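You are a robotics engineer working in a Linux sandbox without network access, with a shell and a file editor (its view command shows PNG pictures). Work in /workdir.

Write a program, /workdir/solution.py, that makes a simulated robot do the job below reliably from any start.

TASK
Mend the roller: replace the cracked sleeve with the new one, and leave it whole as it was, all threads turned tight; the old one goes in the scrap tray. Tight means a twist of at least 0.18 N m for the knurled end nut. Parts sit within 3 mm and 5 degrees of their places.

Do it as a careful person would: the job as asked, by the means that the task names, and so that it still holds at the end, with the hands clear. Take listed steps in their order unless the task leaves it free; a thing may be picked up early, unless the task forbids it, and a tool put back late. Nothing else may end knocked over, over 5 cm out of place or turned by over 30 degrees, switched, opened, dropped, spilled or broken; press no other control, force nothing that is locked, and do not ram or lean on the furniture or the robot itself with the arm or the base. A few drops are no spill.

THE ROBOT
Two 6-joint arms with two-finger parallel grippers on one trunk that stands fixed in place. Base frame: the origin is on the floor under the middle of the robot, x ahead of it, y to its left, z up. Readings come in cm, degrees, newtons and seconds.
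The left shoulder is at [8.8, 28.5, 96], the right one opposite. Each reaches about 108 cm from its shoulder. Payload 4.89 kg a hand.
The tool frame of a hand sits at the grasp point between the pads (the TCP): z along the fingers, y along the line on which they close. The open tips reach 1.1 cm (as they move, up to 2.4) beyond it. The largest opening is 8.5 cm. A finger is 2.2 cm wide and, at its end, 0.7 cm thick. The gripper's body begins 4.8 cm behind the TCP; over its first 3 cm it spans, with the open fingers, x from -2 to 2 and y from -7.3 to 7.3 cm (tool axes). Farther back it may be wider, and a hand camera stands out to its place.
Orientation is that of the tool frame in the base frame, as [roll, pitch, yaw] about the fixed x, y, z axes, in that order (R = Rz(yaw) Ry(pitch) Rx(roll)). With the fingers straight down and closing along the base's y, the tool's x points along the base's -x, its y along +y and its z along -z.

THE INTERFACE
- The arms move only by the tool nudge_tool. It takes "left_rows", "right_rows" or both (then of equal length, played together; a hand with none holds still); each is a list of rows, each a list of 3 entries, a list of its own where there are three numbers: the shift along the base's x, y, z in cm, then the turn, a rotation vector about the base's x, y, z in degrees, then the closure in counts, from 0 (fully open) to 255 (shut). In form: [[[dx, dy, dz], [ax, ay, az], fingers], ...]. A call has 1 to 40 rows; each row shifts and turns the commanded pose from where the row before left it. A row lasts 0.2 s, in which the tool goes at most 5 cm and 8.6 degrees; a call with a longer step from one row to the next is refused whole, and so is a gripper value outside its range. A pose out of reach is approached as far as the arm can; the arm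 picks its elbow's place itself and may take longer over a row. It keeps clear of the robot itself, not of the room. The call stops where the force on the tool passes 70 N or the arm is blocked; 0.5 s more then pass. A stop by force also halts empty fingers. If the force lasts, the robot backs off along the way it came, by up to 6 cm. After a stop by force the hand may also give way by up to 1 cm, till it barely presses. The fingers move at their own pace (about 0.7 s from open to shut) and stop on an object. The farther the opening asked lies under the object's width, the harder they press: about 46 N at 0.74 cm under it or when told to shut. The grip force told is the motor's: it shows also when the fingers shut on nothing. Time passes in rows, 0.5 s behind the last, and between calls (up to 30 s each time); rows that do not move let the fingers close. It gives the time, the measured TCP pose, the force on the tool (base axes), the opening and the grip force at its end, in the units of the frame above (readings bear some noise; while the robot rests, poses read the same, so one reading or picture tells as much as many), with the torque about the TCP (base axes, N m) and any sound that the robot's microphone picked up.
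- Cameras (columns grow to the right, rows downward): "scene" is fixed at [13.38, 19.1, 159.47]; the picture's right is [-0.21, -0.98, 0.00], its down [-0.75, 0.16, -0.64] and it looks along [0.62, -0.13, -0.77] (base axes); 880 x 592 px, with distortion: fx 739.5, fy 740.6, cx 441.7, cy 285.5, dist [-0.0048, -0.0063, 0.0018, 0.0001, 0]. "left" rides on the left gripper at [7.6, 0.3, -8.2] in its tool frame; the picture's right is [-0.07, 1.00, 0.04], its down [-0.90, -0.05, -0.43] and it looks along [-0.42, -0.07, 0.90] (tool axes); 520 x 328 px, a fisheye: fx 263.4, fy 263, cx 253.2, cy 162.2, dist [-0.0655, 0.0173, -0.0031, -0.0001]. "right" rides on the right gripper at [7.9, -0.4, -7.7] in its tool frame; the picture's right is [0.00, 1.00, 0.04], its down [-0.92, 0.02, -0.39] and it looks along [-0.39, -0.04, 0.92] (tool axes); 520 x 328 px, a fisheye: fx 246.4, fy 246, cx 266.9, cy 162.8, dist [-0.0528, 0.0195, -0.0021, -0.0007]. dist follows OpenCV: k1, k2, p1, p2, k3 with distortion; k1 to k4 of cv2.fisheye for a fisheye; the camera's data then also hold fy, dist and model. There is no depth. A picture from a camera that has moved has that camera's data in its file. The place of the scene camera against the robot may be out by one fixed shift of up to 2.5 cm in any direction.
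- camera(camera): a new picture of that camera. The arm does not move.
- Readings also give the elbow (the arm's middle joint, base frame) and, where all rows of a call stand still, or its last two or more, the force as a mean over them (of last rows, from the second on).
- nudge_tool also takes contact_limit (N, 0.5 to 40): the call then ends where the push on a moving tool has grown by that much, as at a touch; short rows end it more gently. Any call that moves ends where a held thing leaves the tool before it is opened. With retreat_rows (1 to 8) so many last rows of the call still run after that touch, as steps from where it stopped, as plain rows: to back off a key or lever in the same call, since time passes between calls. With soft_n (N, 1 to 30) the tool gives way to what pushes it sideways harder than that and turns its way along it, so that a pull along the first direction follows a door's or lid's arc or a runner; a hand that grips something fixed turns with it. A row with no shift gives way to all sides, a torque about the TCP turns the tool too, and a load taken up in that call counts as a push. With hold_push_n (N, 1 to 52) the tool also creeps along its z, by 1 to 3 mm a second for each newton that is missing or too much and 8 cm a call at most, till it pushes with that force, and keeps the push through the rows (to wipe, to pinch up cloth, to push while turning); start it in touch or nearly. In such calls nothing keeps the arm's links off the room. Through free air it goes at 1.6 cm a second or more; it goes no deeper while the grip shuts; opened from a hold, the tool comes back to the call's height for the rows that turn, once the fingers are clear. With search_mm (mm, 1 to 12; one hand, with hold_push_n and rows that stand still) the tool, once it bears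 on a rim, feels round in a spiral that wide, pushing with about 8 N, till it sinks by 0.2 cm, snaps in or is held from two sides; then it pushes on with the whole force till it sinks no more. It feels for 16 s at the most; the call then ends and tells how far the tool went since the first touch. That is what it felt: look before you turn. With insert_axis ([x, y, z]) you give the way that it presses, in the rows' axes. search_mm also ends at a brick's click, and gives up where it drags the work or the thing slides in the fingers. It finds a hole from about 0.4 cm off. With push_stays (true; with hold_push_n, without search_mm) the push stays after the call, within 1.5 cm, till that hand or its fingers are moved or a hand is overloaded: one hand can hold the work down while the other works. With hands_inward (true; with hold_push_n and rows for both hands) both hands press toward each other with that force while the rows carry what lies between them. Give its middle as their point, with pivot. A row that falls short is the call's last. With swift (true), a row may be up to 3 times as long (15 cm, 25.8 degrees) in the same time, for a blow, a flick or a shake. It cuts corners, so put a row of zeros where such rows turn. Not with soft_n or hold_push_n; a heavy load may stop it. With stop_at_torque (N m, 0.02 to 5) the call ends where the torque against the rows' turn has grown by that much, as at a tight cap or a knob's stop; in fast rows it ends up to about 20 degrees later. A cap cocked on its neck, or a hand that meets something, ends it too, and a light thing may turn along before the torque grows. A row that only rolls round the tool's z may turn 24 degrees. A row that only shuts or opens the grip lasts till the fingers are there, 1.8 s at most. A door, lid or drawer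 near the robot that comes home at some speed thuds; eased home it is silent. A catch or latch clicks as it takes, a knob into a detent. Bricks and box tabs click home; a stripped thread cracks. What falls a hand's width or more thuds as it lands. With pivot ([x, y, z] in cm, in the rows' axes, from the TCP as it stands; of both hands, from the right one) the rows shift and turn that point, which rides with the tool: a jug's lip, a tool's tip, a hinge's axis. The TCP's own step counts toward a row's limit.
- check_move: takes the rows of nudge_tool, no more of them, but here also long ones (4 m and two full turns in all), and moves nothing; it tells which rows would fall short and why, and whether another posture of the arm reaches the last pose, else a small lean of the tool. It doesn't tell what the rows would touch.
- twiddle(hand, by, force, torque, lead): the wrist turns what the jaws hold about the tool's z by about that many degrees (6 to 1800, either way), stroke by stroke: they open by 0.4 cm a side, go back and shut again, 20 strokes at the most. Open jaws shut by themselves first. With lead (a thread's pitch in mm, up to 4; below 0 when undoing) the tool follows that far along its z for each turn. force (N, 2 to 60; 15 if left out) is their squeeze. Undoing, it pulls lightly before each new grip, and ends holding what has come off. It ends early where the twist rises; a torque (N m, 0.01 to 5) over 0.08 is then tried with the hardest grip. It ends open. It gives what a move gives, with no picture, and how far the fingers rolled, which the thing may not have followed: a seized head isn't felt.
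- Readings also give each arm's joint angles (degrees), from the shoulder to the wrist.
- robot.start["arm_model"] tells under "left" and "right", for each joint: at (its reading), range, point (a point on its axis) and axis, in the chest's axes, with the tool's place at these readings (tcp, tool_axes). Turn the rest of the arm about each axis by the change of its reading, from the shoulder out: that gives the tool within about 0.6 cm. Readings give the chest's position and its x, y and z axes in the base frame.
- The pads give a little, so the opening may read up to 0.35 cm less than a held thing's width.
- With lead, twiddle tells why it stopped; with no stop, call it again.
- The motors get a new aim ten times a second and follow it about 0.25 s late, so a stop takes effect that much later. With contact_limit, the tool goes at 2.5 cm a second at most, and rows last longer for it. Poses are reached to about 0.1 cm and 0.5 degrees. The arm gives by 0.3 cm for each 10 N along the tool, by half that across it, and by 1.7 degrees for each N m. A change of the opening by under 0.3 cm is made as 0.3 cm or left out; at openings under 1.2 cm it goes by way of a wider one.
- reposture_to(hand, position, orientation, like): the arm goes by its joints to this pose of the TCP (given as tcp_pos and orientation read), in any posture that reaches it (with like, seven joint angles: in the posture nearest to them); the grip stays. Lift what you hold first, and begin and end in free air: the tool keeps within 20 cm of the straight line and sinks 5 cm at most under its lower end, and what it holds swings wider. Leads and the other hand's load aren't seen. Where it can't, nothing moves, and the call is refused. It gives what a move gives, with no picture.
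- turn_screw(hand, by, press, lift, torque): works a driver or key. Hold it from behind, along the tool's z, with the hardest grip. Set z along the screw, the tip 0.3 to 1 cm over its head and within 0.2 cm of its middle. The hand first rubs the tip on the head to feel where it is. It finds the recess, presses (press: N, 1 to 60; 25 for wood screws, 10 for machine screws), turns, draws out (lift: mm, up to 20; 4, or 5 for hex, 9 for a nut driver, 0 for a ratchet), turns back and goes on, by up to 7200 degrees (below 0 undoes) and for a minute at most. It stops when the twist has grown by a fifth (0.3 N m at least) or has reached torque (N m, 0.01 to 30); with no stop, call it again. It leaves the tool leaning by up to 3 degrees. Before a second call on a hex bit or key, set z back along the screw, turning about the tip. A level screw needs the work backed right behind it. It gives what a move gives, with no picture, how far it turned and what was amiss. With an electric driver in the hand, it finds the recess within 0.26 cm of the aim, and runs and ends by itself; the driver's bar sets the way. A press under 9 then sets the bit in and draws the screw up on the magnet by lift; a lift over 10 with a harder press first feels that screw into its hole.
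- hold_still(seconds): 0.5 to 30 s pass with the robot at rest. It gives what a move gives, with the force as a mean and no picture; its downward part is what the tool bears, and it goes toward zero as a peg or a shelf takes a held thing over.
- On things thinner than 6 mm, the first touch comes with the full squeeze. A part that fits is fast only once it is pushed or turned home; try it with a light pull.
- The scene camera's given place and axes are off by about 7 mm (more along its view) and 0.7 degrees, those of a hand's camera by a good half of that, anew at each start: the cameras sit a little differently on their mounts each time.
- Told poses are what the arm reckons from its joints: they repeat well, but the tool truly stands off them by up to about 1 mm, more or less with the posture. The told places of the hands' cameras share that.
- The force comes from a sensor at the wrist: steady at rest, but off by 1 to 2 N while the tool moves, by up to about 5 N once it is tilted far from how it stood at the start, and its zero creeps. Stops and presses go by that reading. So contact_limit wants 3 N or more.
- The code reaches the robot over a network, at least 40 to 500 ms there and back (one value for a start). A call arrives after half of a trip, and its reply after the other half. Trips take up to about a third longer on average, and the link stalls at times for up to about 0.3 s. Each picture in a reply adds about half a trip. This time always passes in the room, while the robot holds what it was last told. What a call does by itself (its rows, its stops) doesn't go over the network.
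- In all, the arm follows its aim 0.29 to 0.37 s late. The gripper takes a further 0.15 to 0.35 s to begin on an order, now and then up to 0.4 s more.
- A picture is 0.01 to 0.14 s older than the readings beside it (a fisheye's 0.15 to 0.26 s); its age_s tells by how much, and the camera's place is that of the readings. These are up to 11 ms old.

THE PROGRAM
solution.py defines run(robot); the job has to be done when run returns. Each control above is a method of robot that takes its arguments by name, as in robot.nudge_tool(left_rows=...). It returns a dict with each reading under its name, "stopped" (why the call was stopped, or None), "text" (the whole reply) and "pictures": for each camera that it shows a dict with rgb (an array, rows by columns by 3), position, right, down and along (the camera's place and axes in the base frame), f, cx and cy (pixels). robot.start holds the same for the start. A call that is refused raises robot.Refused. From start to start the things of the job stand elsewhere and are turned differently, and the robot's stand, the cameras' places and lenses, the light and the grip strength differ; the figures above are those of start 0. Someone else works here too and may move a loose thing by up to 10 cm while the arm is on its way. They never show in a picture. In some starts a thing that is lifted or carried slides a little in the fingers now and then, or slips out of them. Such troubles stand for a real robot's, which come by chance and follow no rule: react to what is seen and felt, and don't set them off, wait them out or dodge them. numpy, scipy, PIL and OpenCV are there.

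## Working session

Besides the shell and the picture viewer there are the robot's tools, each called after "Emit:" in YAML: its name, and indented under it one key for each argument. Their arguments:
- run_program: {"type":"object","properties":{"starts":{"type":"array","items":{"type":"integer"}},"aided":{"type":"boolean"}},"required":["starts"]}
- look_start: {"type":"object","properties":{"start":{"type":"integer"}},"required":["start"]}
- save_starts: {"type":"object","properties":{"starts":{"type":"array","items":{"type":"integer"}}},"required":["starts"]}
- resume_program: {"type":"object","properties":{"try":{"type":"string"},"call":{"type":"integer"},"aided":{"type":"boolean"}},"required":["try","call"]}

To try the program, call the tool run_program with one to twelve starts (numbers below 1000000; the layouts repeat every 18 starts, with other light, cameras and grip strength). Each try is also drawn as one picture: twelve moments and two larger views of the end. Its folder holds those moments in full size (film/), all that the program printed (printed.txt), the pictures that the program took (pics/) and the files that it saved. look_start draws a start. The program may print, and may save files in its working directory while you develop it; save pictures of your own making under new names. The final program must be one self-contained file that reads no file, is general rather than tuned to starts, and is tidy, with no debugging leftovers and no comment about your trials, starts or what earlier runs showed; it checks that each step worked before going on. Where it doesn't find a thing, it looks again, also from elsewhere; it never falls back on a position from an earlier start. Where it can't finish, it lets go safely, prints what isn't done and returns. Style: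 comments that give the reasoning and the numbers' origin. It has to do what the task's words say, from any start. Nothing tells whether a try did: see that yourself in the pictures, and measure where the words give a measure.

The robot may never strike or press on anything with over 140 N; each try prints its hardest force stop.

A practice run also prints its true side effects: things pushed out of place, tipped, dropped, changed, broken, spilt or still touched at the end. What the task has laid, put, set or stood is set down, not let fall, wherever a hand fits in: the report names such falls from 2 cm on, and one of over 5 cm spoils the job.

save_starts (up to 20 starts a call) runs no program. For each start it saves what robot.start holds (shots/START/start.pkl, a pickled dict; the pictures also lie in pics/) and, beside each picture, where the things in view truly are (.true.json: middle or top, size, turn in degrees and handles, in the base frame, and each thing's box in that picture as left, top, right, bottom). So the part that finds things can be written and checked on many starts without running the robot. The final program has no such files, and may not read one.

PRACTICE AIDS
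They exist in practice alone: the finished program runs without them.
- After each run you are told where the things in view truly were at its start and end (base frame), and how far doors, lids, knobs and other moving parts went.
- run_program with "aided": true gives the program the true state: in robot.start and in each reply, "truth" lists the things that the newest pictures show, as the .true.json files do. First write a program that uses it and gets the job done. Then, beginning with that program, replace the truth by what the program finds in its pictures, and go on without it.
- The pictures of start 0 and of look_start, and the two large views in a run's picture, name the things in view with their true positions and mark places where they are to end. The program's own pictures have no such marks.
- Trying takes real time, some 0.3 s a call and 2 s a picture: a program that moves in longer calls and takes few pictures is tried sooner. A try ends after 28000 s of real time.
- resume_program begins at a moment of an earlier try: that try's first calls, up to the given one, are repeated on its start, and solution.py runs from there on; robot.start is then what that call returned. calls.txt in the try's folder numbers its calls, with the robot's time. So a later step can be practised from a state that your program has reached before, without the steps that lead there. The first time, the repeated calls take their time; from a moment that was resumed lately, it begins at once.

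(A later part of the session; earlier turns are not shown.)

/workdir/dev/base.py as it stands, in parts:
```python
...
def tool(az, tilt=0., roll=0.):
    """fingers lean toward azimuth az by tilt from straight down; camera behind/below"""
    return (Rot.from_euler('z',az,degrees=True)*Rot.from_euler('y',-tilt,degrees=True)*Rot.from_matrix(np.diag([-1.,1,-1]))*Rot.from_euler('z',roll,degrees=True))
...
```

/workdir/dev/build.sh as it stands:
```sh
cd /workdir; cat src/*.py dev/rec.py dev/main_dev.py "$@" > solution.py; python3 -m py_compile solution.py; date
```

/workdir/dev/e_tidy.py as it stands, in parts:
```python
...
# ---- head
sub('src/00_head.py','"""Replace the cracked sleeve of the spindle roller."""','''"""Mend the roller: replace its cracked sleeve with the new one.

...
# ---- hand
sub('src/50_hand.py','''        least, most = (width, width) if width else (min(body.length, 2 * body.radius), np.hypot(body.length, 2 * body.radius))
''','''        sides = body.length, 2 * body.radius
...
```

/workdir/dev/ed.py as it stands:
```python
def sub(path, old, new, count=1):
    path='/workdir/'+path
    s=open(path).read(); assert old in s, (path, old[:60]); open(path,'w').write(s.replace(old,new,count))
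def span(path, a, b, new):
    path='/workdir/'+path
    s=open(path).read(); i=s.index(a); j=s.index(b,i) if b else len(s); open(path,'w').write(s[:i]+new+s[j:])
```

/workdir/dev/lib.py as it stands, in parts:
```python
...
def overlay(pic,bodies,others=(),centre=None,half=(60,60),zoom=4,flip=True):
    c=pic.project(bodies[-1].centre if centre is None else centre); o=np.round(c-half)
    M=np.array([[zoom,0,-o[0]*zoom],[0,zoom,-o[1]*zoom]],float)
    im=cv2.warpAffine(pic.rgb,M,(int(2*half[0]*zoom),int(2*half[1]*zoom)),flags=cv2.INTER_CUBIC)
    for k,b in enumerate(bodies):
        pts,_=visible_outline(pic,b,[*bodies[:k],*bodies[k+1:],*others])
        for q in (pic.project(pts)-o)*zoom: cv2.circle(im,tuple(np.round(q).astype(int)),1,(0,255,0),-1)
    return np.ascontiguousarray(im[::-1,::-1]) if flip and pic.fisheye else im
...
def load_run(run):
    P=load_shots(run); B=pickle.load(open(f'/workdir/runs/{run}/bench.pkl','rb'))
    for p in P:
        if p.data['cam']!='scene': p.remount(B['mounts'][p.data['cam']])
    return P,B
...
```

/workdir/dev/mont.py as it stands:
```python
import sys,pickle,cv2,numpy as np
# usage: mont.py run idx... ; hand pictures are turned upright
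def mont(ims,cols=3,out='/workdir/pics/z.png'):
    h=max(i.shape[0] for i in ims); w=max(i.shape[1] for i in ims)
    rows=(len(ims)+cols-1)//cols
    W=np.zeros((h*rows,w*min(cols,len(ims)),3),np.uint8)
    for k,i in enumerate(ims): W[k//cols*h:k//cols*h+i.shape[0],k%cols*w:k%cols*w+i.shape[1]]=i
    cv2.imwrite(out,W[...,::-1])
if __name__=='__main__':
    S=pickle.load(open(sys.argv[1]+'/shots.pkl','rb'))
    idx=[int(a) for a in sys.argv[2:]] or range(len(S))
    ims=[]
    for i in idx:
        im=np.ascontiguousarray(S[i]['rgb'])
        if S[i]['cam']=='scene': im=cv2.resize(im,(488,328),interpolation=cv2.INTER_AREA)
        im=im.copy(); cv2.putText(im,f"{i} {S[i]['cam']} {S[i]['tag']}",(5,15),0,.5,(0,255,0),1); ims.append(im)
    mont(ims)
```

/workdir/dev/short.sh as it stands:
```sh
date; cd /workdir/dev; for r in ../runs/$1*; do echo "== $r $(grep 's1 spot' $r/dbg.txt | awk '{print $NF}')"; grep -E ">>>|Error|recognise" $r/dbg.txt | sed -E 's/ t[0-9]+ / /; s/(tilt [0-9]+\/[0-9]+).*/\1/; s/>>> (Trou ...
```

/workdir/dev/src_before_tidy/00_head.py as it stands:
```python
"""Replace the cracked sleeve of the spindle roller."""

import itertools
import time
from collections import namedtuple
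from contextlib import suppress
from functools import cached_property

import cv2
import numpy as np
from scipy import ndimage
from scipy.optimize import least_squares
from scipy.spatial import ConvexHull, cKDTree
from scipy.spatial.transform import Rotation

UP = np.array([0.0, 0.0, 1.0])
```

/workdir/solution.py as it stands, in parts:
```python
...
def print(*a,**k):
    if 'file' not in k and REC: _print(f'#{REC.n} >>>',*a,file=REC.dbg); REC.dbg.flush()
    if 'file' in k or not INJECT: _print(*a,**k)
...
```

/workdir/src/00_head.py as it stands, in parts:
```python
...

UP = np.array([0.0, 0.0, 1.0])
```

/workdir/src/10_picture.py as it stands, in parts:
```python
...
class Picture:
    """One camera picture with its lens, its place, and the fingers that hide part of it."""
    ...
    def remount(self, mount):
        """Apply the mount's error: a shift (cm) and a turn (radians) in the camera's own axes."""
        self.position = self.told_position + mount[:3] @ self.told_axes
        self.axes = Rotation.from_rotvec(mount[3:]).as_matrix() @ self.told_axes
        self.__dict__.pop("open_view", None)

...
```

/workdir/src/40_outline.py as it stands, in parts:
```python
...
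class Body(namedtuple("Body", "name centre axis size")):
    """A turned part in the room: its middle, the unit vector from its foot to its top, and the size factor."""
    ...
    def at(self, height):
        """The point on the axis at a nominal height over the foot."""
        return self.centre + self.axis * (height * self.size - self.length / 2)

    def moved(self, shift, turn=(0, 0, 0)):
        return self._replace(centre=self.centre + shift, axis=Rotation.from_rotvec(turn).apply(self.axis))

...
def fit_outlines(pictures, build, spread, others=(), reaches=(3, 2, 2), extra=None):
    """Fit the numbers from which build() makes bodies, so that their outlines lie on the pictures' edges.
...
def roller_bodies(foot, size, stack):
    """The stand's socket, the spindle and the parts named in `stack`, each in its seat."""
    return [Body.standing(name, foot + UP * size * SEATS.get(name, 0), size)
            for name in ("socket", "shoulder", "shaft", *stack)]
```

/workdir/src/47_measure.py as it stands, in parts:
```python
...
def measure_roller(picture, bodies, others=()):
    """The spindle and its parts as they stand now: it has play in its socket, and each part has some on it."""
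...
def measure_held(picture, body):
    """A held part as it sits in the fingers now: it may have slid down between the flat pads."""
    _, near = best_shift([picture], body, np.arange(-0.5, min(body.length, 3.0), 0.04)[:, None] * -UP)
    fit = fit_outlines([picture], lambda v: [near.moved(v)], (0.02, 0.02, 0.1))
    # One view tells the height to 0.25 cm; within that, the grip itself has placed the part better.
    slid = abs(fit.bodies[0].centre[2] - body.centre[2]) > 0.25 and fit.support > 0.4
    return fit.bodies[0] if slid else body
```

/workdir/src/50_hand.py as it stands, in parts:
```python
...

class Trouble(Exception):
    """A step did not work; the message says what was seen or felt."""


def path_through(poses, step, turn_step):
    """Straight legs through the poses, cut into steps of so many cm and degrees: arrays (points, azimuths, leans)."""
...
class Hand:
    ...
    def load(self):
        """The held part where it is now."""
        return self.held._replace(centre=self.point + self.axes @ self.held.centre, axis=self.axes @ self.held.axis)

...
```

```bash
cd /workdir && grep -n -A14 "old sleeve left" runs/022_start49/dbg.txt | cut -c1-170; bash dev/short.sh 022 | cut -c1-900
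```

```text
28:#119 >>> Trouble: the old sleeve left the fingers.
29-#129 t309 s35 spot   red 5 [ 84.25 -20.42  73.75] 1.00
30-#129 t309 s35 changed   new sleeve [[50.0, 21.0], [72.8, 7.5], [53.9, 9.0]] 3
31-#129 t309 s35 changed   nut [[72.8, -0.6], [72.5, 5.4], [76.7, 10.8], [79.1, 8.1]] 6
32-#129 t309 s35 changed   handle [[75.2, 8.1], [51.2, 10.5]] 2
33-#129 t309 s35 changed   collar [[66.8, -5.4], [72.8, 8.7], [73.1, 6.9], [73.1, 6.6]] 54
34-#129 t309 s35 changed   flange [[68.3, 7.2], [72.8, 4.5], [79.1, -3.0], [73.7, 11.1]] 6
35-#129 t309 s35 changed   old sleeve [[73.4, 7.8], [53.9, 9.0]] 2
36-#135 t322 s38 recognise old sleeve at [73.45  7.93 76.26] ax [-1.    0.07 -0.  ] [73.45  7.78 77.8 ] [-1.    0.07 -0.  ]
37-#137 t334 s39 find_again old sleeve at [73.32  7.95 76.27] ax [-1.    0.07 -0.  ] 0.89
38-#143 t352 s40 held old sleeve at [ 83.12 -20.65  81.43] ax [-0.78  0.63  0.  ] 
39-#147 t360 s41 find_again old sleeve at [ 83.2  -20.47  76.7 ] ax [-0.78  0.63 -0.01] 0.74
40-#157 t379 s46 spot   red 5 [ 83.05 -19.22  73.75] 0.76
41-#157 t379 s46 changed   new sleeve [[50.0, 21.0], [82.7, -15.3], [78.5, -22.2], [53.6, 9.3]] 4
42-#157 t379 s46 changed   nut [[72.8, -0.6], [84.5, -16.2], [78.2, -21.9], [90.8, -21.6]] 7
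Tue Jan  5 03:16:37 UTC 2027
== ../runs/022_start48 1.00
#158 the flange left the fingers.|#174 s50 R flange at [ 66.34 -11.72  72.83] ax [0. 0. 1.]|#279 The nut is tightened to 0.42 N m.|#293 The roller is mended.|
== ../runs/022_start49 1.00
#119 the old sleeve left the fingers.|#135 s38 R old sleeve at [73.45  7.93 76.26] ax [-1.    0.07 -0.  ]|#284 The nut is tightened to 0.56 N m.|#298 The roller is mended.|
== ../runs/022_start50 1.00
#187 the handle is not where it was.|#204 s58 R handle at [ 66.34 -25.73  74.84] ax [0. 0. 1.]|#283 The nut is tightened to 0.45 N m.|#297 The roller is mended.|
== ../runs/022_start51 1.00
#252 The nut is tightened to 0.44 N m.|#266 The roller is mended.|
== ../runs/022_start52 1.00
#266 The nut is tightened to 0.45 N m.|#280 The roller is mended.|
== ../runs/022_start53 1.00
#136 the new sleeve is not where it was.|#153 s46 R new sleeve at [63.27 19.62 76.42] ax [0. 0. 1.]|#194 the collar left the fingers.|#220 s65 R collar at [73.13 14.01 73.37] ax [-0.86  0.52 -0.  ]|#240 the collar left the fingers.|#267 s82 R collar at [72.58 15.69 73.37] ax [-0.44  0.9   0.  ]|#284 s87 R collar at [52.35  9.76 72.83] ax [0. 0. 1.]|#325 the nut left the fingers.|#342 s104 R nut at [65.96 13.45 73.54] ax [0.18 0.23 0.96]|#414 The nut is tightened to 0.44 N m.|#428 The roller is mended.|
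== ../runs/022_start54 1.00
#256 The nut is tightened to 0.44 N m.|#270 The roller is mended.|
== ../runs/022_start55 1.00
#264 The nut is tightened to 0.42 N m.|#278 The roller is mended.|
== ../runs/022_start56 1.00
#251 The nut is tightened to 0.50 N m.|#265 The roller is mended.|
== ../runs/022_start57 1.00
#275 The nut is tightened to 0.42 N m.|#289 The roller is mended.|
== ../runs/022_start58 1.00
#262 The nut is tightened to 0.43 N m.|#276 The roller is mended.|
== ../runs/022_start59 1.00
#192 the handle left the fingers.|#209 s58 R handle at [53.39 12.88 76.1 ] ax [0. 0. 1.]|#289 The nut is tightened to 0.44 N m.|#303 The roller is mended.|
```

View /workdir/runs/022_start49/film.png

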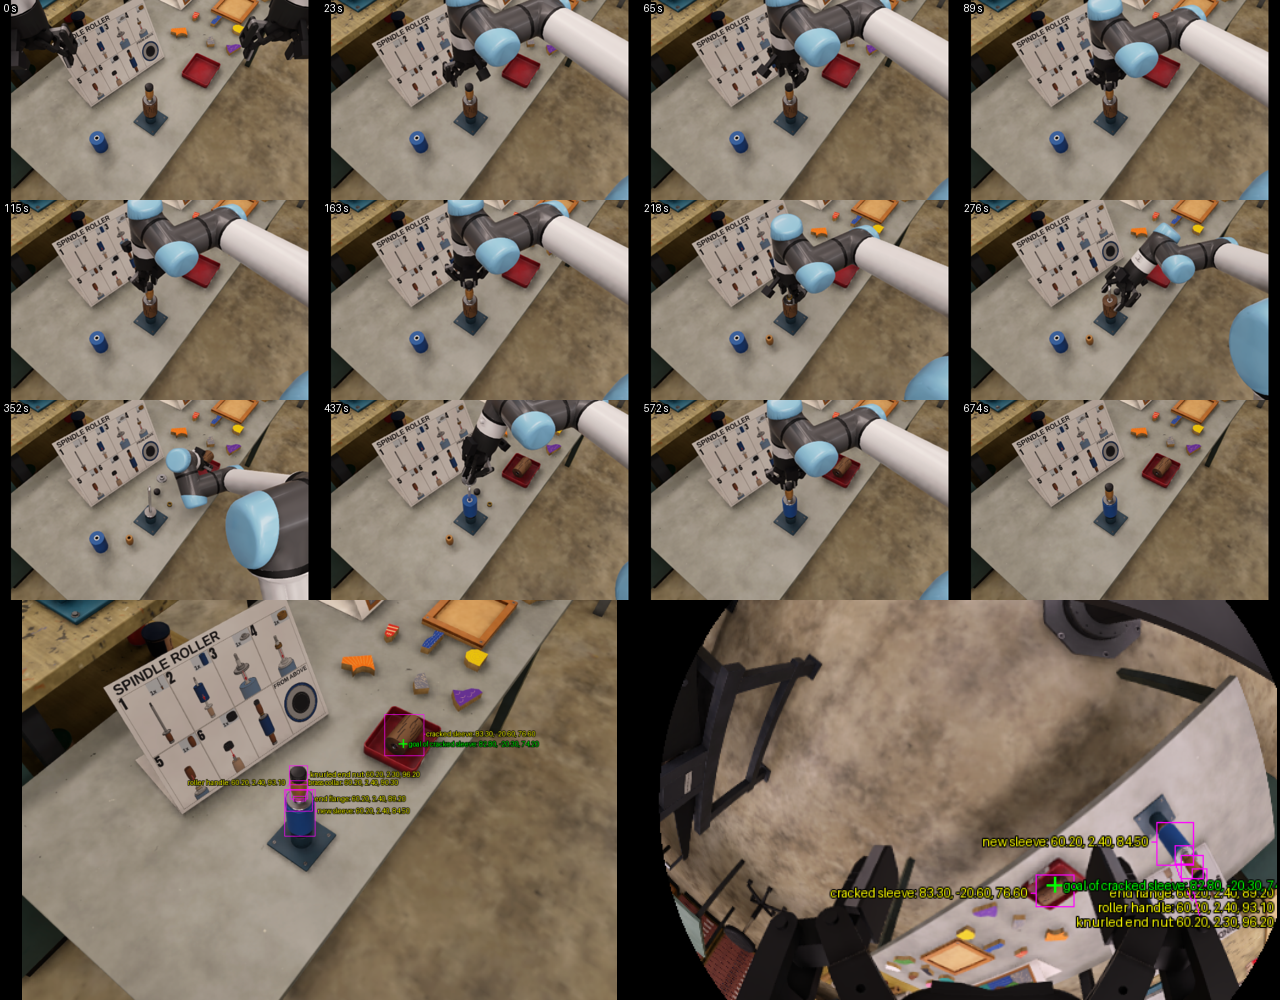

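```bash
cd /workdir/dev && python3 - <<'EOF'
from ed import *
sub('src/50_hand.py','''class Trouble(Exception):
    """A step did not work; the message says what was seen or felt."""


''','')
sub('src/00_head.py','''UP = np.array([0.0, 0.0, 1.0])
''','''UP = np.array([0.0, 0.0, 1.0])


class Trouble(Exception):
    """A step did not work; the message says what was seen or felt."""
''')
EOF
cd /workdir && cat src/*.py > solution.py && python3 -m py_compile solution.py && wc -l solution.py && md5sum solution.py && grep -n -i -E "open\(|pickle|truth|debug|STAGE|INJECT|trial|print\(" solution.py; awk 'length>120' solution.py | wc -l; grep -c -E " +$" solution.py; python3 -c "import solution; print(solution.run)"
```

```text
1972 solution.py
0c39504029eac0a18c0fcf91b2443543  solution.py
610:        def gaps(trial):
611:            now = build(trial)
614:                                  + ([extra(trial)] if extra else []))
1903:            print(f"The nut is tightened to {self.do_up_nut(hand, body):.2f} N m.")
1951:                print(f"Trouble: {trouble}.")
1972:    print(f"Not done: {', '.join(step[0] for step in steps)}." if steps else "The roller is mended.")
0
0
<function run at 0x7fb14b2fa200>
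```

Emit:
run_program:
  starts: [60,61,62,63,64,65,66,67,68,69,70,71]

```text
start 60: the program ran to its end; ended at 634 s after 299 calls; force stops 0; side effects: none; picture: runs/023_start60/film.png
truly, at the start (base frame, cm): new sleeve middle [51.4, 7.8, 76.5], turned 104.0 degrees; end flange middle [59.6, -7.4, 87.6], turned -42.0 degrees; brass collar middle [59.6, -7.4, 88.6], turned -42.0 degrees; roller handle middle [59.6, -7.4, 91.3], turned -42.0 degrees; knurled end nut middle [59.6, -7.4, 94.3], turned -42.0 degrees; cracked sleeve middle [59.6, -7.4, 83.0], turned -42.0 degrees; scrap top [79.4, -26.2, 73.0], turned -42.0 degrees; leaflet middle [82.5, 24.2, 84.9], turned -42.0 degrees
truly, at the end (base frame, cm): new sleeve middle [59.7, -7.4, 83.0], turned 40.0 degrees; end flange middle [59.7, -7.4, 87.5], turned -58.0 degrees; brass collar middle [59.6, -7.4, 88.6], turned -1.0 degrees; roller handle middle [59.6, -7.4, 91.3], turned -44.0 degrees; knurled end nut middle [59.6, -7.4, 94.3], turned 62.0 degrees; cracked sleeve middle [79.8, -26.4, 76.9], turned -147.0 degrees; scrap top [79.4, -26.2, 73.0], turned -42.0 degrees
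Trouble: the handle is not where it was.
The nut is tightened to 0.49 N m.
The roller is mended.

start 61: the program ran to its end; ended at 658 s after 284 calls; force stops 0; side effects: none; picture: runs/023_start61/film.png
truly, at the start (base frame, cm): new sleeve middle [58.4, 1.6, 75.9], turned -40.0 degrees; end flange middle [67.5, -6.2, 86.6], turned -93.0 degrees; brass collar middle [67.5, -6.2, 87.6], turned -93.0 degrees; roller handle middle [67.5, -6.2, 90.2], turned -93.0 degrees; knurled end nut middle [67.5, -6.2, 93.1], turned -93.0 degrees; cracked sleeve middle [67.5, -6.2, 82.2], turned -93.0 degrees; scrap top [61.0, -36.7, 72.5], turned -73.0 degrees; scrap tray middle [61.0, -36.7, 73.6], turned -73.0 degrees; grey woodcut piece middle [66.5, -53.1, 73.0], turned 35.0 degrees; purple woodcut piece middle [57.4, -54.3, 73.1], turned 77.0 degrees; roller spindle middle [67.5, -6.2, 83.1], turned -93.0 degrees; orange woodcut piece middle [77.4, -56.1, 73.1], turned -147.0 degrees
truly, at the end (base frame, cm): new sleeve middle [67.5, -6.2, 82.2], turned -131.0 degrees; end flange middle [67.5, -6.2, 86.6], turned -140.0 degrees; brass collar middle [67.5, -6.3, 87.6], turned -125.0 degrees; roller handle middle [67.5, -6.2, 90.2], turned -110.0 degrees; knurled end nut middle [67.5, -6.2, 93.1], turned 62.0 degrees; cracked sleeve middle [61.1, -36.9, 76.3], turned -162.0 degrees; scrap top [61.0, -36.8, 72.5], turned -73.0 degrees
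Trouble: the nut is not where it was.
The nut is tightened to 0.42 N m.
The roller is mended.

start 62: the program ran to its end; ended at 675 s after 310 calls; force stops 0; side effects: none; picture: runs/023_start62/film.png
truly, at the start (base frame, cm): new sleeve middle [68.8, 22.6, 76.3], turned -75.0 degrees; end flange middle [79.5, 14.1, 86.7], turned -47.0 degrees; brass collar middle [79.5, 14.1, 87.8], turned -47.0 degrees; roller handle middle [79.5, 14.1, 90.3], turned -47.0 degrees; knurled end nut middle [79.5, 14.1, 93.2], turned -47.0 degrees; cracked sleeve middle [79.5, 14.1, 82.4], turned -47.0 degrees; scrap top [97.1, -6.6, 73.0], turned -62.0 degrees
truly, at the end (base frame, cm): new sleeve middle [79.4, 14.1, 82.4], turned -102.0 degrees; end flange middle [79.4, 14.1, 86.7], turned -46.0 degrees; brass collar middle [79.4, 14.0, 87.8], turned -50.0 degrees; roller handle middle [79.4, 14.1, 90.3], turned -36.0 degrees; knurled end nut middle [79.5, 14.1, 93.2], turned 105.0 degrees; cracked sleeve middle [96.4, -6.6, 76.7], turned 66.0 degrees; scrap top [97.2, -6.6, 73.0], turned -62.0 degrees
Trouble: the flange is not where it was.
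The nut is tightened to 0.46 N m.
The roller is mended.

start 63: the program ran to its end; ended at 716 s after 319 calls; force stops 0; side effects: none; picture: runs/023_start63/film.png
truly, at the start (base frame, cm): new sleeve middle [48.5, 19.7, 77.0], turned 17.0 degrees; end flange middle [64.7, 4.0, 88.1], turned -38.0 degrees; brass collar middle [64.7, 4.0, 89.2], turned -38.0 degrees; roller handle middle [64.7, 4.0, 91.9], turned -38.0 degrees; knurled end nut middle [64.7, 4.0, 94.9], turned -38.0 degrees; cracked sleeve middle [64.7, 4.0, 83.5], turned -38.0 degrees; scrap top [83.4, -17.1, 73.4], turned -26.0 degrees; roller spindle middle [64.7, 4.0, 84.5], turned -38.0 degrees
truly, at the end (base frame, cm): new sleeve middle [64.7, 4.0, 83.5], turned -49.0 degrees; end flange middle [64.7, 4.0, 88.1], turned -78.0 degrees; brass collar middle [64.7, 4.0, 89.2], turned -130.0 degrees; roller handle middle [64.7, 4.0, 91.9], turned -11.0 degrees; knurled end nut middle [64.7, 4.0, 94.9], turned 69.0 degrees; cracked sleeve middle [83.7, -17.6, 77.4], turned -144.0 degrees; scrap top [83.5, -17.1, 73.4], turned -27.0 degrees
Trouble: the collar left the fingers.
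Trouble: the nut is not where it was.
The nut is tightened to 0.48 N m.
The roller is mended.

start 64: the program ran to its end; ended at 601 s after 266 calls; force stops 0; side effects: none; picture: runs/023_start64/film.png
truly, at the start (base frame, cm): new sleeve middle [63.4, 19.1, 76.1], turned 82.0 degrees; end flange middle [75.9, 13.2, 86.9], turned -48.0 degrees; brass collar middle [75.9, 13.2, 87.9], turned -48.0 degrees; roller handle middle [75.9, 13.2, 90.5], turned -48.0 degrees; knurled end nut middle [75.9, 13.2, 93.5], turned -48.0 degrees; cracked sleeve middle [75.9, 13.2, 82.4], turned -48.0 degrees; scrap top [94.0, -11.9, 72.7], turned -47.0 degrees
truly, at the end (base frame, cm): new sleeve middle [75.8, 13.2, 82.4], turned 74.0 degrees; end flange middle [75.8, 13.2, 86.9], turned -70.0 degrees; brass collar middle [75.9, 13.2, 87.9], turned -19.0 degrees; roller handle middle [75.8, 13.2, 90.5], turned -20.0 degrees; knurled end nut middle [75.9, 13.2, 93.5], turned -92.0 degrees; cracked sleeve middle [93.7, -11.3, 76.5], turned 64.0 degrees; scrap top [94.0, -11.9, 72.7], turned -47.0 degrees
The nut is tightened to 0.41 N m.
The roller is mended.

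start 65: the program ran to its end; ended at 576 s after 267 calls; force stops 0; side effects: none; picture: runs/023_start65/film.png
truly, at the start (base frame, cm): new sleeve middle [69.2, 21.2, 77.7], turned -163.0 degrees; end flange middle [71.6, 2.5, 89.1], turned -50.0 degrees; brass collar middle [71.6, 2.5, 90.2], turned -50.0 degrees; roller handle middle [71.6, 2.5, 92.9], turned -50.0 degrees; knurled end nut middle [71.6, 2.5, 96.0], turned -50.0 degrees; cracked sleeve middle [71.6, 2.5, 84.4], turned -50.0 degrees; scrap top [86.7, -21.8, 74.1], turned -59.0 degrees
truly, at the end (base frame, cm): new sleeve middle [71.5, 2.5, 84.4], turned 119.0 degrees; end flange middle [71.6, 2.5, 89.1], turned -8.0 degrees; brass collar middle [71.6, 2.5, 90.2], turned 112.0 degrees; roller handle middle [71.5, 2.5, 92.9], turned -5.0 degrees; knurled end nut middle [71.6, 2.5, 96.0], turned 17.0 degrees; cracked sleeve middle [87.1, -22.2, 78.1], turned -141.0 degrees; scrap top [86.7, -21.8, 74.1], turned -59.0 degrees
The nut is tightened to 0.46 N m.
The roller is mended.

start 66: the program ran to its end; ended at 607 s after 286 calls; force stops 0; side effects: none; picture: runs/023_start66/film.png
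truly, at the start (base frame, cm): new sleeve middle [54.6, -0.2, 76.0], turned 160.0 degrees; end flange middle [57.6, -11.7, 86.8], turned -92.0 degrees; brass collar middle [57.6, -11.7, 87.9], turned -92.0 degrees; roller handle middle [57.6, -11.7, 90.5], turned -92.0 degrees; knurled end nut middle [57.6, -11.7, 93.4], turned -92.0 degrees; cracked sleeve middle [57.6, -11.7, 82.4], turned -92.0 degrees; scrap top [56.2, -39.5, 72.6], turned -73.0 degrees; roller spindle middle [57.6, -11.7, 83.3], turned -92.0 degrees; scrap tray middle [56.2, -39.5, 73.6], turned -73.0 degrees
truly, at the end (base frame, cm): new sleeve middle [57.6, -11.7, 82.4], turned 70.0 degrees; end flange middle [57.6, -11.7, 86.8], turned -137.0 degrees; roller handle middle [57.5, -11.7, 90.5], turned -121.0 degrees; knurled end nut middle [57.6, -11.7, 93.4], turned 179.0 degrees; cracked sleeve middle [56.0, -39.8, 76.4], turned 167.0 degrees; scrap top [56.2, -39.5, 72.6], turned -73.0 degrees
The nut is tightened to 0.46 N m.
The roller is mended.

start 67: the program ran to its end; ended at 594 s after 276 calls; force stops 0; side effects: none; picture: runs/023_start67/film.png
truly, at the start (base frame, cm): new sleeve middle [50.1, 20.8, 77.8], turned 110.0 degrees; end flange middle [60.2, 2.3, 89.2], turned -39.0 degrees; brass collar middle [60.2, 2.3, 90.3], turned -39.0 degrees; roller handle middle [60.2, 2.3, 93.1], turned -39.0 degrees; knurled end nut middle [60.2, 2.3, 96.2], turned -39.0 degrees; cracked sleeve middle [60.2, 2.3, 84.5], turned -39.0 degrees; scrap top [82.8, -20.2, 74.2], turned -35.0 degrees
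truly, at the end (base frame, cm): new sleeve middle [60.2, 2.4, 84.5], turned 45.0 degrees; end flange middle [60.2, 2.3, 89.2], turned 124.0 degrees; brass collar middle [60.2, 2.3, 90.3], turned 126.0 degrees; roller handle middle [60.2, 2.3, 93.1], turned -11.0 degrees; knurled end nut middle [60.2, 2.3, 96.2], turned -99.0 degrees; cracked sleeve middle [83.1, -20.6, 78.2], turned -148.0 degrees; scrap top [82.8, -20.2, 74.2], turned -35.0 degrees
The nut is tightened to 0.44 N m.
The roller is mended.

start 68: the program ran to its end; ended at 659 s after 301 calls; force stops 0; side effects: none; picture: runs/023_start68/film.png
truly, at the start (base frame, cm): new sleeve middle [63.0, 6.3, 76.4], turned -61.0 degrees; end flange middle [58.9, -9.3, 87.0], turned -45.0 degrees; brass collar middle [58.9, -9.3, 88.1], turned -45.0 degrees; roller handle middle [58.9, -9.3, 90.6], turned -45.0 degrees; knurled end nut middle [58.9, -9.3, 93.5], turned -45.0 degrees; cracked sleeve middle [58.9, -9.3, 82.7], turned -45.0 degrees; scrap top [76.5, -29.7, 73.1], turned -44.0 degrees; leaflet middle [78.8, 22.8, 85.3], turned -47.0 degrees; roller spindle middle [58.9, -9.3, 83.6], turned -45.0 degrees; scrap tray middle [76.5, -29.7, 74.2], turned -44.0 degrees
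truly, at the end (base frame, cm): new sleeve middle [58.9, -9.3, 82.6], turned -140.0 degrees; end flange middle [58.9, -9.3, 87.0], turned -16.0 degrees; brass collar middle [58.9, -9.3, 88.1], turned -25.0 degrees; roller handle middle [58.9, -9.3, 90.6], turned -93.0 degrees; knurled end nut middle [58.9, -9.3, 93.5], turned -31.0 degrees; cracked sleeve middle [76.9, -30.2, 76.9], turned -151.0 degrees; scrap top [76.5, -29.7, 73.1], turned -44.0 degrees
Trouble: the nut left the fingers.
The nut is tightened to 0.44 N m.
The roller is mended.

start 69: the program ran to its end; ended at 967 s after 521 calls; force stops 0; side effects: none; picture: runs/023_start69/film.png
truly, at the start (base frame, cm): new sleeve middle [58.3, 20.7, 76.1], turned 32.0 degrees; end flange middle [63.0, -3.4, 87.7], turned -90.0 degrees; brass collar middle [63.0, -3.4, 88.9], turned -90.0 degrees; roller handle middle [63.0, -3.4, 91.6], turned -90.0 degrees; knurled end nut middle [63.0, -3.4, 94.8], turned -90.0 degrees; cracked sleeve middle [63.0, -3.4, 82.9], turned -90.0 degrees; scrap top [58.4, -34.2, 72.4], turned -93.0 degrees
truly, at the end (base frame, cm): new sleeve middle [63.1, -3.4, 82.9], turned 64.0 degrees; end flange middle [63.0, -3.3, 87.7], turned -122.0 degrees; brass collar middle [63.1, -3.4, 88.9], turned -90.0 degrees; roller handle middle [63.0, -3.4, 91.6], turned -107.0 degrees; knurled end nut middle [63.0, -3.4, 94.8], turned -84.0 degrees; cracked sleeve middle [58.5, -34.5, 76.5], turned -176.0 degrees; scrap top [58.4, -34.2, 72.4], turned -93.0 degrees
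Trouble: the new sleeve does not go onto the spindle.
Trouble: the new sleeve sticks over its seat.
Trouble: the new sleeve does not go onto the spindle.
Trouble: the flange left the fingers.
The nut is tightened to 0.45 N m.
The roller is mended.

start 70: the program ran to its end; ended at 769 s after 366 calls; force stops 0; side effects: none; picture: runs/023_start70/film.png
truly, at the start (base frame, cm): new sleeve middle [84.0, 10.8, 76.7], turned 40.0 degrees; end flange middle [72.5, 0.2, 88.0], turned -92.0 degrees; brass collar middle [72.5, 0.2, 89.1], turned -92.0 degrees; roller handle middle [72.5, 0.2, 91.8], turned -92.0 degrees; knurled end nut middle [72.5, 0.2, 94.9], turned -92.0 degrees; cracked sleeve middle [72.5, 0.2, 83.3], turned -92.0 degrees; scrap top [66.0, -29.5, 73.1], turned -79.0 degrees; roller spindle middle [72.5, 0.2, 84.3], turned -92.0 degrees
truly, at the end (base frame, cm): new sleeve middle [72.5, 0.3, 83.3], turned 63.0 degrees; end flange middle [72.5, 0.3, 88.0], turned -88.0 degrees; brass collar middle [72.5, 0.3, 89.1], turned -53.0 degrees; roller handle middle [72.6, 0.3, 91.8], turned -116.0 degrees; knurled end nut middle [72.5, 0.2, 94.9], turned 163.0 degrees; cracked sleeve middle [66.0, -29.6, 77.1], turned -157.0 degrees; scrap top [66.1, -29.5, 73.1], turned -79.0 degrees
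Trouble: the collar left the fingers.
Trouble: the handle left the fingers.
The nut is tightened to 0.45 N m.
The roller is mended.

start 71: the program ran to its end; ended at 600 s after 278 calls; force stops 0; side effects: none; picture: runs/023_start71/film.png
truly, at the start (base frame, cm): new sleeve middle [55.6, 18.1, 76.4], turned 4.0 degrees; end flange middle [63.8, 7.8, 87.7], turned -39.0 degrees; brass collar middle [63.8, 7.8, 88.8], turned -39.0 degrees; roller handle middle [63.8, 7.8, 91.5], turned -39.0 degrees; knurled end nut middle [63.8, 7.8, 94.6], turned -39.0 degrees; cracked sleeve middle [63.8, 7.8, 83.0], turned -39.0 degrees; scrap top [81.8, -14.0, 72.8], turned -40.0 degrees; roller spindle middle [63.8, 7.8, 84.0], turned -39.0 degrees
truly, at the end (base frame, cm): new sleeve middle [63.8, 7.8, 83.0], turned -56.0 degrees; end flange middle [63.8, 7.8, 87.7], turned 3.0 degrees; brass collar middle [63.8, 7.8, 88.8], turned 106.0 degrees; roller handle middle [63.8, 7.8, 91.5], turned 123.0 degrees; knurled end nut middle [63.8, 7.8, 94.6], turned -42.0 degrees; cracked sleeve middle [82.2, -14.7, 76.8], turned -132.0 degrees; scrap top [81.8, -14.0, 72.8], turned -40.0 degrees
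The nut is tightened to 0.41 N m.
The roller is mended.
```

```bash
cd /workdir && cp solution.py dev/solution_v1_final.py && ls runs/023_start69 && ls runs/023_start69/pics | wc -l && ls runs/023_start69/pics | sed -n 60,100p | tr '\n' ' '; sed -n 135,160p runs/023_start69/calls.txt | cut -c1-220
```

```text
calls.txt
film
film.png
pics
printed.txt
solution.py
288
132_right.png 135_right.json 135_right.png 139_right.json 139_right.png 141_right.json 141_right.png 147_right.json 147_right.png 150_right.json 150_right.png 154_right.json 154_right.png 156_right.json 156_right.png 159_right.json 159_right.png 161_right.json 161_right.png 163_right.json 163_right.png 165_right.json 165_right.png 167_right.json 167_right.png 174_right.json 174_right.png 178_right.json 178_right.png 182_right.json 182_right.png 186_right.json 186_right.png 190_right.json 190_right.png 194_right.json 194_right.png 199_right.json 199_right.png 203_right.json 203_right.png 135 319.9 s nudge_tool
136 320.3 s camera
137 321.3 s nudge_tool
138 324.4 s nudge_tool
139 326.5 s nudge_tool
140 327.8 s nudge_tool
141 334.5 s nudge_tool
142 334.9 s camera
143 336.9 s nudge_tool
144 340.0 s nudge_tool
145 340.3 s camera
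146 341.5 s nudge_tool
147 342.4 s nudge_tool
148 344.1 s nudge_tool
149 344.4 s camera
150 345.4 s nudge_tool
151 346.3 s nudge_tool
152 347.9 s nudge_tool
153 348.2 s camera
154 349.2 s nudge_tool
155 350.2 s nudge_tool
156 351.9 s nudge_tool
157 352.3 s camera
158 353.3 s nudge_tool
159 354.2 s nudge_tool
160 356.0 s nudge_tool
```

```bash
cd /workdir && bash dev/build.sh
```

```text
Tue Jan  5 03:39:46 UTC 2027
```

Emit:
run_program:
  starts: [69]
  aided: true

```text
start 69: the program ran to its end; ended at 819 s after 380 calls; force stops 0; side effects: none; picture: runs/024_start69/film.png
truly, at the start (base frame, cm): new sleeve middle [58.3, 20.7, 76.1], turned 32.0 degrees; end flange middle [63.0, -3.4, 87.7], turned -90.0 degrees; brass collar middle [63.0, -3.4, 88.9], turned -90.0 degrees; roller handle middle [63.0, -3.4, 91.6], turned -90.0 degrees; knurled end nut middle [63.0, -3.4, 94.8], turned -90.0 degrees; cracked sleeve middle [63.0, -3.4, 82.9], turned -90.0 degrees; scrap top [58.4, -34.2, 72.4], turned -93.0 degrees
truly, at the end (base frame, cm): new sleeve middle [63.1, -3.4, 82.9], turned -79.0 degrees; end flange middle [63.1, -3.4, 87.7], turned -113.0 degrees; brass collar middle [63.0, -3.4, 88.9], turned -105.0 degrees; roller handle middle [63.1, -3.4, 91.6], turned -118.0 degrees; knurled end nut middle [63.0, -3.4, 94.8], turned -72.0 degrees; cracked sleeve middle [58.4, -34.4, 76.5], turned -176.0 degrees; scrap top [58.4, -34.2, 72.4], turned -93.0 degrees
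Trouble: the nut left the fingers.
Trouble: the flange left the fingers.
Trouble: the nut left the fingers.
Trouble: the nut left the fingers.
The nut is tightened to 0.47 N m.
The roller is mended.
```

```bash
cd /workdir/dev && grep "new sleeve" ../runs/024_start69/dbg.txt | grep -v changed | cut -c1-140; sed -n 126,134p ../runs/023_start69/calls.txt | tr '\n' ';'; cat ../runs/023_start69/pics/141_right.json | tr -d ' \n' | cut -c1-600; echo; ls ../runs/023_start69/pics/*.png | xargs -n1 basename | sed 's/_right.png//' | tr '\n' ' '; grep -n camera ../runs/023_start69/calls.txt | cut -d: -f1 | tr '\n' ' '
cat > ../solution.py <<'EOF'
import pickle
def run(robot):
    r=robot.camera(camera='right'); pickle.dump(r,open('r.pkl','wb'))
    print({k:r[k] for k in r if k.startswith('right_') and 'joint' not in k})
    for t in r['truth']:
        if 'new' in t['name'] or 'spindle' in t['name']: print({k:t[k] for k in ('name','centre','tilt','foot_top_z')})
EOF
```

```text
#160 t376 s50 find_again new sleeve err [0.03 0.06 0.09] tilt 0/0 0.95
#166 t390 s51 held new sleeve err [ 0.02 -0.06  0.05] tilt 0/0 
#171 t404 s52 held new sleeve err [-0.02 -0.07 -0.03] tilt 0/0 
#175 t410 s53 on_spindle new sleeve err [ 0.04 -0.06  0.07] tilt 0/0 0.89 0.86 0.01
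126 302.0 s camera;127 304.5 s nudge_tool;128 304.9 s camera;129 307.4 s nudge_tool;130 307.7 s camera;131 310.3 s nudge_tool;132 310.6 s camera;133 313.1 s nudge_tool;134 313.5 s camera;{"position":[59.42,-13.89,100.4],"right":[-0.907,0.4167,0.0607],"down":[0.2056,0.3127,0.9274],"along":[0.3674,0.8536,-0.3693],"f":264.2,"cx":257.3,"cy":159.3,"fy":263.8,"dist":[-0.0724,0.0242,0.0009,-0.0006],"model":"fisheye","age_s":0.22}

000_left.png 000 000_scene.png 003_scene.png 005 008 010 013 015 018 020 023 025 028 030 033 040 086 089 093 096 101 104 109 111 117 119 124 126 132 135 139 141 147 150 154 156 159 161 163 165 167 174 178 182 186 190 194 199 203 207 211 216 220 224 228 232 237 241 245 248 252 256 258 260 262 264 267 269 275 280 282 284 286 288 292 296 298 300 302 304 306 309 315 318 322 326 331 335 339 343 347 351 355 360 364 368 372 376 380 385 388 391 395 397 399 401 403 406 408 414 420 424 426 433 435 437 439 441 444 446 448 450 456 461 466 468 474 479 483 485 492 497 501 503 510 513 517 562 564 566 568 570 572 3 5 7 9 11 13 15 17 19 21 23 25 27 32 66 68 72 74 79 81 85 87 92 94 98 100 105 107 111 113 118 120 124 126 128 130 132 134 136 142 145 149 153 157 161 165 169 173 177 181 185 189 193 197 201 205 209 212 215 219 221 223 225 227 229 231 237 241 243 245 247 249 252 256 258 260 262 264 266 268 274 277 281 285 289 293 297 301 305 309 313 317 321 325 329 333 337 341 344 347 351 353 355 357 359 361 363 369 374 378 380 387 389 391 393 395 397 399 401 403 409 414 418 420 426 431 435 437 443 448 452 454 460 463 467 510 512 514 516 518 520 
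```

Emit:
resume_program:
  try: "023_start69"
  call: 143
  aided: true

```text
start 69: the program ran to its end; ended at 337 s after 1 calls; force stops 0; side effects: rl sleeve is still touched; picture: runs/025_start69/film.png
truly, at the start (base frame, cm): new sleeve middle [58.3, 20.7, 76.1], turned 32.0 degrees; end flange middle [63.0, -3.4, 87.7], turned -90.0 degrees; brass collar middle [63.0, -3.4, 88.9], turned -90.0 degrees; roller handle middle [63.0, -3.4, 91.6], turned -90.0 degrees; knurled end nut middle [63.0, -3.4, 94.8], turned -90.0 degrees; cracked sleeve middle [63.0, -3.4, 82.9], turned -90.0 degrees; scrap top [58.4, -34.2, 72.4], turned -93.0 degrees
truly, at the end (base frame, cm): new sleeve middle [63.1, -3.1, 99.8], turned -72.0 degrees; end flange middle [64.8, -16.0, 72.7], turned -171.0 degrees; brass collar middle [78.1, -8.7, 72.5], turned -169.0 degrees; roller handle middle [72.0, -18.4, 74.3], turned -175.0 degrees; knurled end nut middle [70.9, -11.1, 72.9], turned 67.0 degrees; cracked sleeve middle [58.5, -34.5, 76.5], turned -176.0 degrees; scrap top [58.4, -34.2, 72.4], turned -93.0 degrees; roller spindle middle [63.0, -3.4, 83.9], turned -90.0 degrees; leaflet middle [98.8, 0.9, 85.5], turned -76.0 degrees; scrap tray middle [58.4, -34.2, 73.5], turned -93.0 degrees
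{}
{'name': 'new sleeve', 'centre': [63.1, -3.1, 99.8], 'tilt': 1, 'foot_top_z': [95.6, 104.0]}
{'name': 'roller spindle', 'centre': [63.0, -3.4, 83.9], 'tilt': 0, 'foot_top_z': [72.6, 95.3]}
```

```bash
cd /workdir/dev && cat > t36.py <<'EOF'
from lib import *
P,B=load_run('024_start69'); ref=P[51]; load=Body(*ref.data['load'])
ims=[]
def rd(n): return cv2.imread(f'../runs/023_start69/pics/{n}_right.png')[...,::-1].copy()
for name,rgb in [('good try',ref.rgb)]+[(n,rd(n)) for n in (174,178,241,275,315)]:
    p=Picture({**ref.data,'rgb':rgb},ref.tool); p.remount(B['mounts']['right'])
    m=measure_held(p,load); 
    fit=fit_outlines([p],lambda v:[load.moved(v)],(0.3,0.3,0.3),(),(6,4,3,2,2))
    print(name,m.centre-load.centre,'free fit',fit.values,fit.support)
    im=overlay(p,[load],half=(100,90),zoom=2.2); cv2.putText(im,str(name),(5,20),0,.7,(255,255,0),2); ims.append(im)
print(ref.tool[1],ref.position-load.centre)
mont(ims,3)
EOF
python3 t36.py
```

```text
good try [0. 0. 0.] free fit [ 0.11 -0.07 -0.06] 0.9662702083587646
174 [0. 0. 0.] free fit [ 0.08 -0.01  0.02] 0.9887005686759949
178 [0. 0. 0.] free fit [ 0.08 -0.02  0.01] 0.9606741666793823
241 [0. 0. 0.] free fit [ 0.1  -0.04 -0.02] 1.0
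275 [-0.05 -0.03  0.52] free fit [ 0.23 -0.41 -0.11] 0.6120810508728027
315 [0. 0. 0.] free fit [ 0.07 -0.1  -0.02] 0.9219667315483093
[[-0.27  0.92  0.28]
 [ 0.65  0.39 -0.65]
 [-0.71 -0.   -0.7 ]] [-5.36 11.02  3.51]
```

View /workdir/pics/z.png

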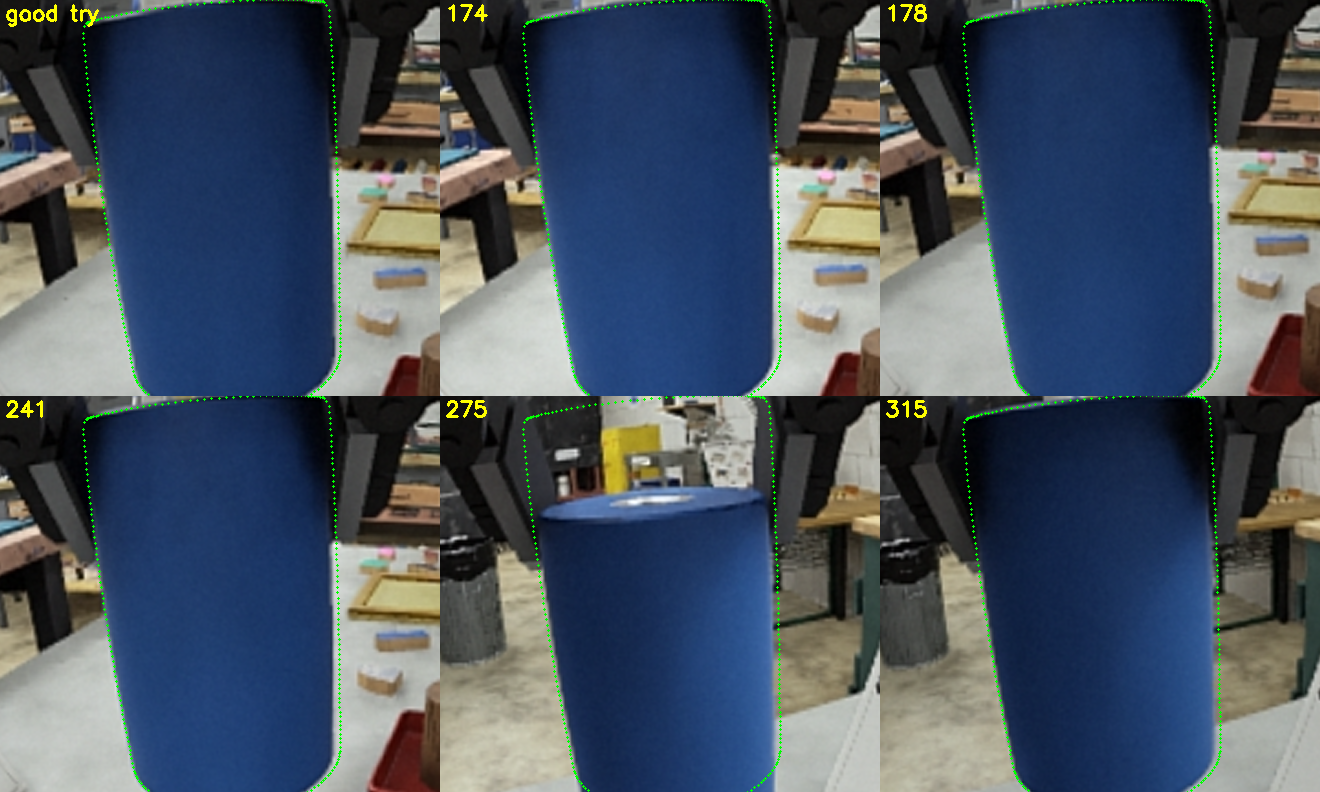

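```bash
cd /workdir/dev && cat > orig69.py <<'EOF'
from lib import *
P,B=load_run('024_start69'); ref=P[51]; load=Body(*ref.data['load']); tcp0,R0,w0=ref.tool
camR=ref.told_axes@R0; camp=(ref.told_position-tcp0)@R0; held=load._replace(centre=(load.centre-tcp0)@R0,axis=load.axis@R0)
def pic(n,w=w0):
    d=json.load(open(f'../runs/023_start69/pics/{n:03d}_right.json')); d['rgb']=cv2.imread(f'../runs/023_start69/pics/{n:03d}_right.png')[...,::-1].copy()
    p=Picture(d); R=p.told_axes.T@camR; p.tool=(p.told_position-R@camp,R,w); p.remount(B['mounts']['right'])
    p.load=held._replace(centre=p.tool[0]+R@held.centre,axis=R@held.axis); return p
N=sorted(int(f.split('/')[-1][:3]) for f in glob.glob('../runs/023_start69/pics/*_right.png'))
roller=roller_bodies(B['foot'],B['size'],[]); tipz=B['foot'][2]+22.6*B['size']
EOF
cat > t37.py <<'EOF'
from orig69 import *
print(B['foot'],B['size'],tipz)
print('good',measure_roller(ref,roller,[load])[1].at(16)-B['foot'], Body(*P[52].data['load']).centre-B['foot'])
for n in N:
    if 174<=n<=245 or 275<=n<=298 or 315<=n<=388 or 414<=n<=426:
        p=pic(n); b=p.load.at(0); print(n,(b-B['foot'])[:2],round(b[2]-tipz,2),end=' | ')
        if n in(174,275,315,414): print('\n  tip',measure_roller(p,roller,[p.load])[1].at(16)-B['foot'],p.load.axis)
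mont([overlay(p,measure_roller(p,roller,[l]),[l],centre=l.centre+3*-UP,half=(150,150),zoom=1.3) for p,l in [(ref,load)]+[(pic(n),pic(n).load) for n in (174,315,414)]],4)
EOF
python3 t37.py
```

```text
[63.04 -3.38 72.07] 1.0281317655987658 95.30236192343243
good [-0.02  0.01 23.24] [ 0.04  0.02 10.9 ]
174 [0.08 0.12] 2.77 | 
  tip [-0.01  0.04 23.24] [ 0.   -0.01  1.  ]
178 [0.1 0.1] -1.57 | 182 [0.22 0.11] -0.06 | 186 [0.13 0.27] -0.06 | 190 [-0.02  0.35] -0.05 | 194 [-0.09  0.14] -0.22 | 199 [-0.01 -0.03] -1.67 | 203 [ 0.17 -0.03] -0.18 | 207 [0.45 0.17] -0.07 | 211 [0.39 0.34] -0.08 | 216 [0.24 0.52] -0.06 | 220 [-0.04  0.51] -0.06 | 224 [-0.2   0.37] -0.08 | 228 [-0.29  0.14] -1.56 | 232 [-0.19 -0.07] -1.68 | 237 [ 0.   -0.18] -1.71 | 241 [ 0.21 -0.23] -1.67 | 245 [ 0.37 -0.03] -0.06 | 275 [ 0.06 -0.15] 2.63 | 
  tip [-0.02  0.01 23.24] [-0.    0.01  1.  ]
280 [ 0.03 -0.08] -14.38 | 282 [ 0.02 -0.08] -14.4 | 284 [ 0.01 -0.11] -14.38 | 286 [ 0.06 -0.09] 3.21 | 288 [ 0.1  -0.17] 4.15 | 292 [  9.06 -23.43] -16.53 | 296 [  9.09 -23.41] -18.09 | 298 [ 3.98 -1.22] 6.19 | 315 [0.15 0.1 ] 2.96 | 
  tip [ 0.03 -0.01 23.24] [-0.  0.  1.]
318 [0.2  0.09] -0.21 | 322 [0.43 0.1 ] -0.01 | 326 [0.3  0.24] -0.0 | 331 [0.15 0.28] 0.01 | 335 [0.05 0.09] -1.55 | 339 [ 0.13 -0.06] -1.53 | 343 [ 0.34 -0.07] -0.03 | 347 [0.57 0.07] -0.02 | 351 [0.56 0.32] -0.0 | 355 [0.32 0.44] -0.02 | 360 [0.09 0.43] -0.01 | 364 [-0.04  0.27] -0.09 | 368 [-0.11  0.09] -1.55 | 372 [-0.03 -0.14] -1.57 | 376 [ 0.12 -0.24] -1.52 | 380 [ 0.32 -0.3 ] -0.03 | 385 [ 0.55 -0.11] 0.0 | 388 [ 0.51 -0.14] 2.54 | 414 [0.15 0.02] 2.79 | 
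  tip [-0.02  0.01 23.24] [-0.  0.  1.]
420 [0.13 0.02] -16.58 | 424 [ 0.11 -0.01] -2.06 | 426 [ -0.36 -13.15] -24.81 | 
```

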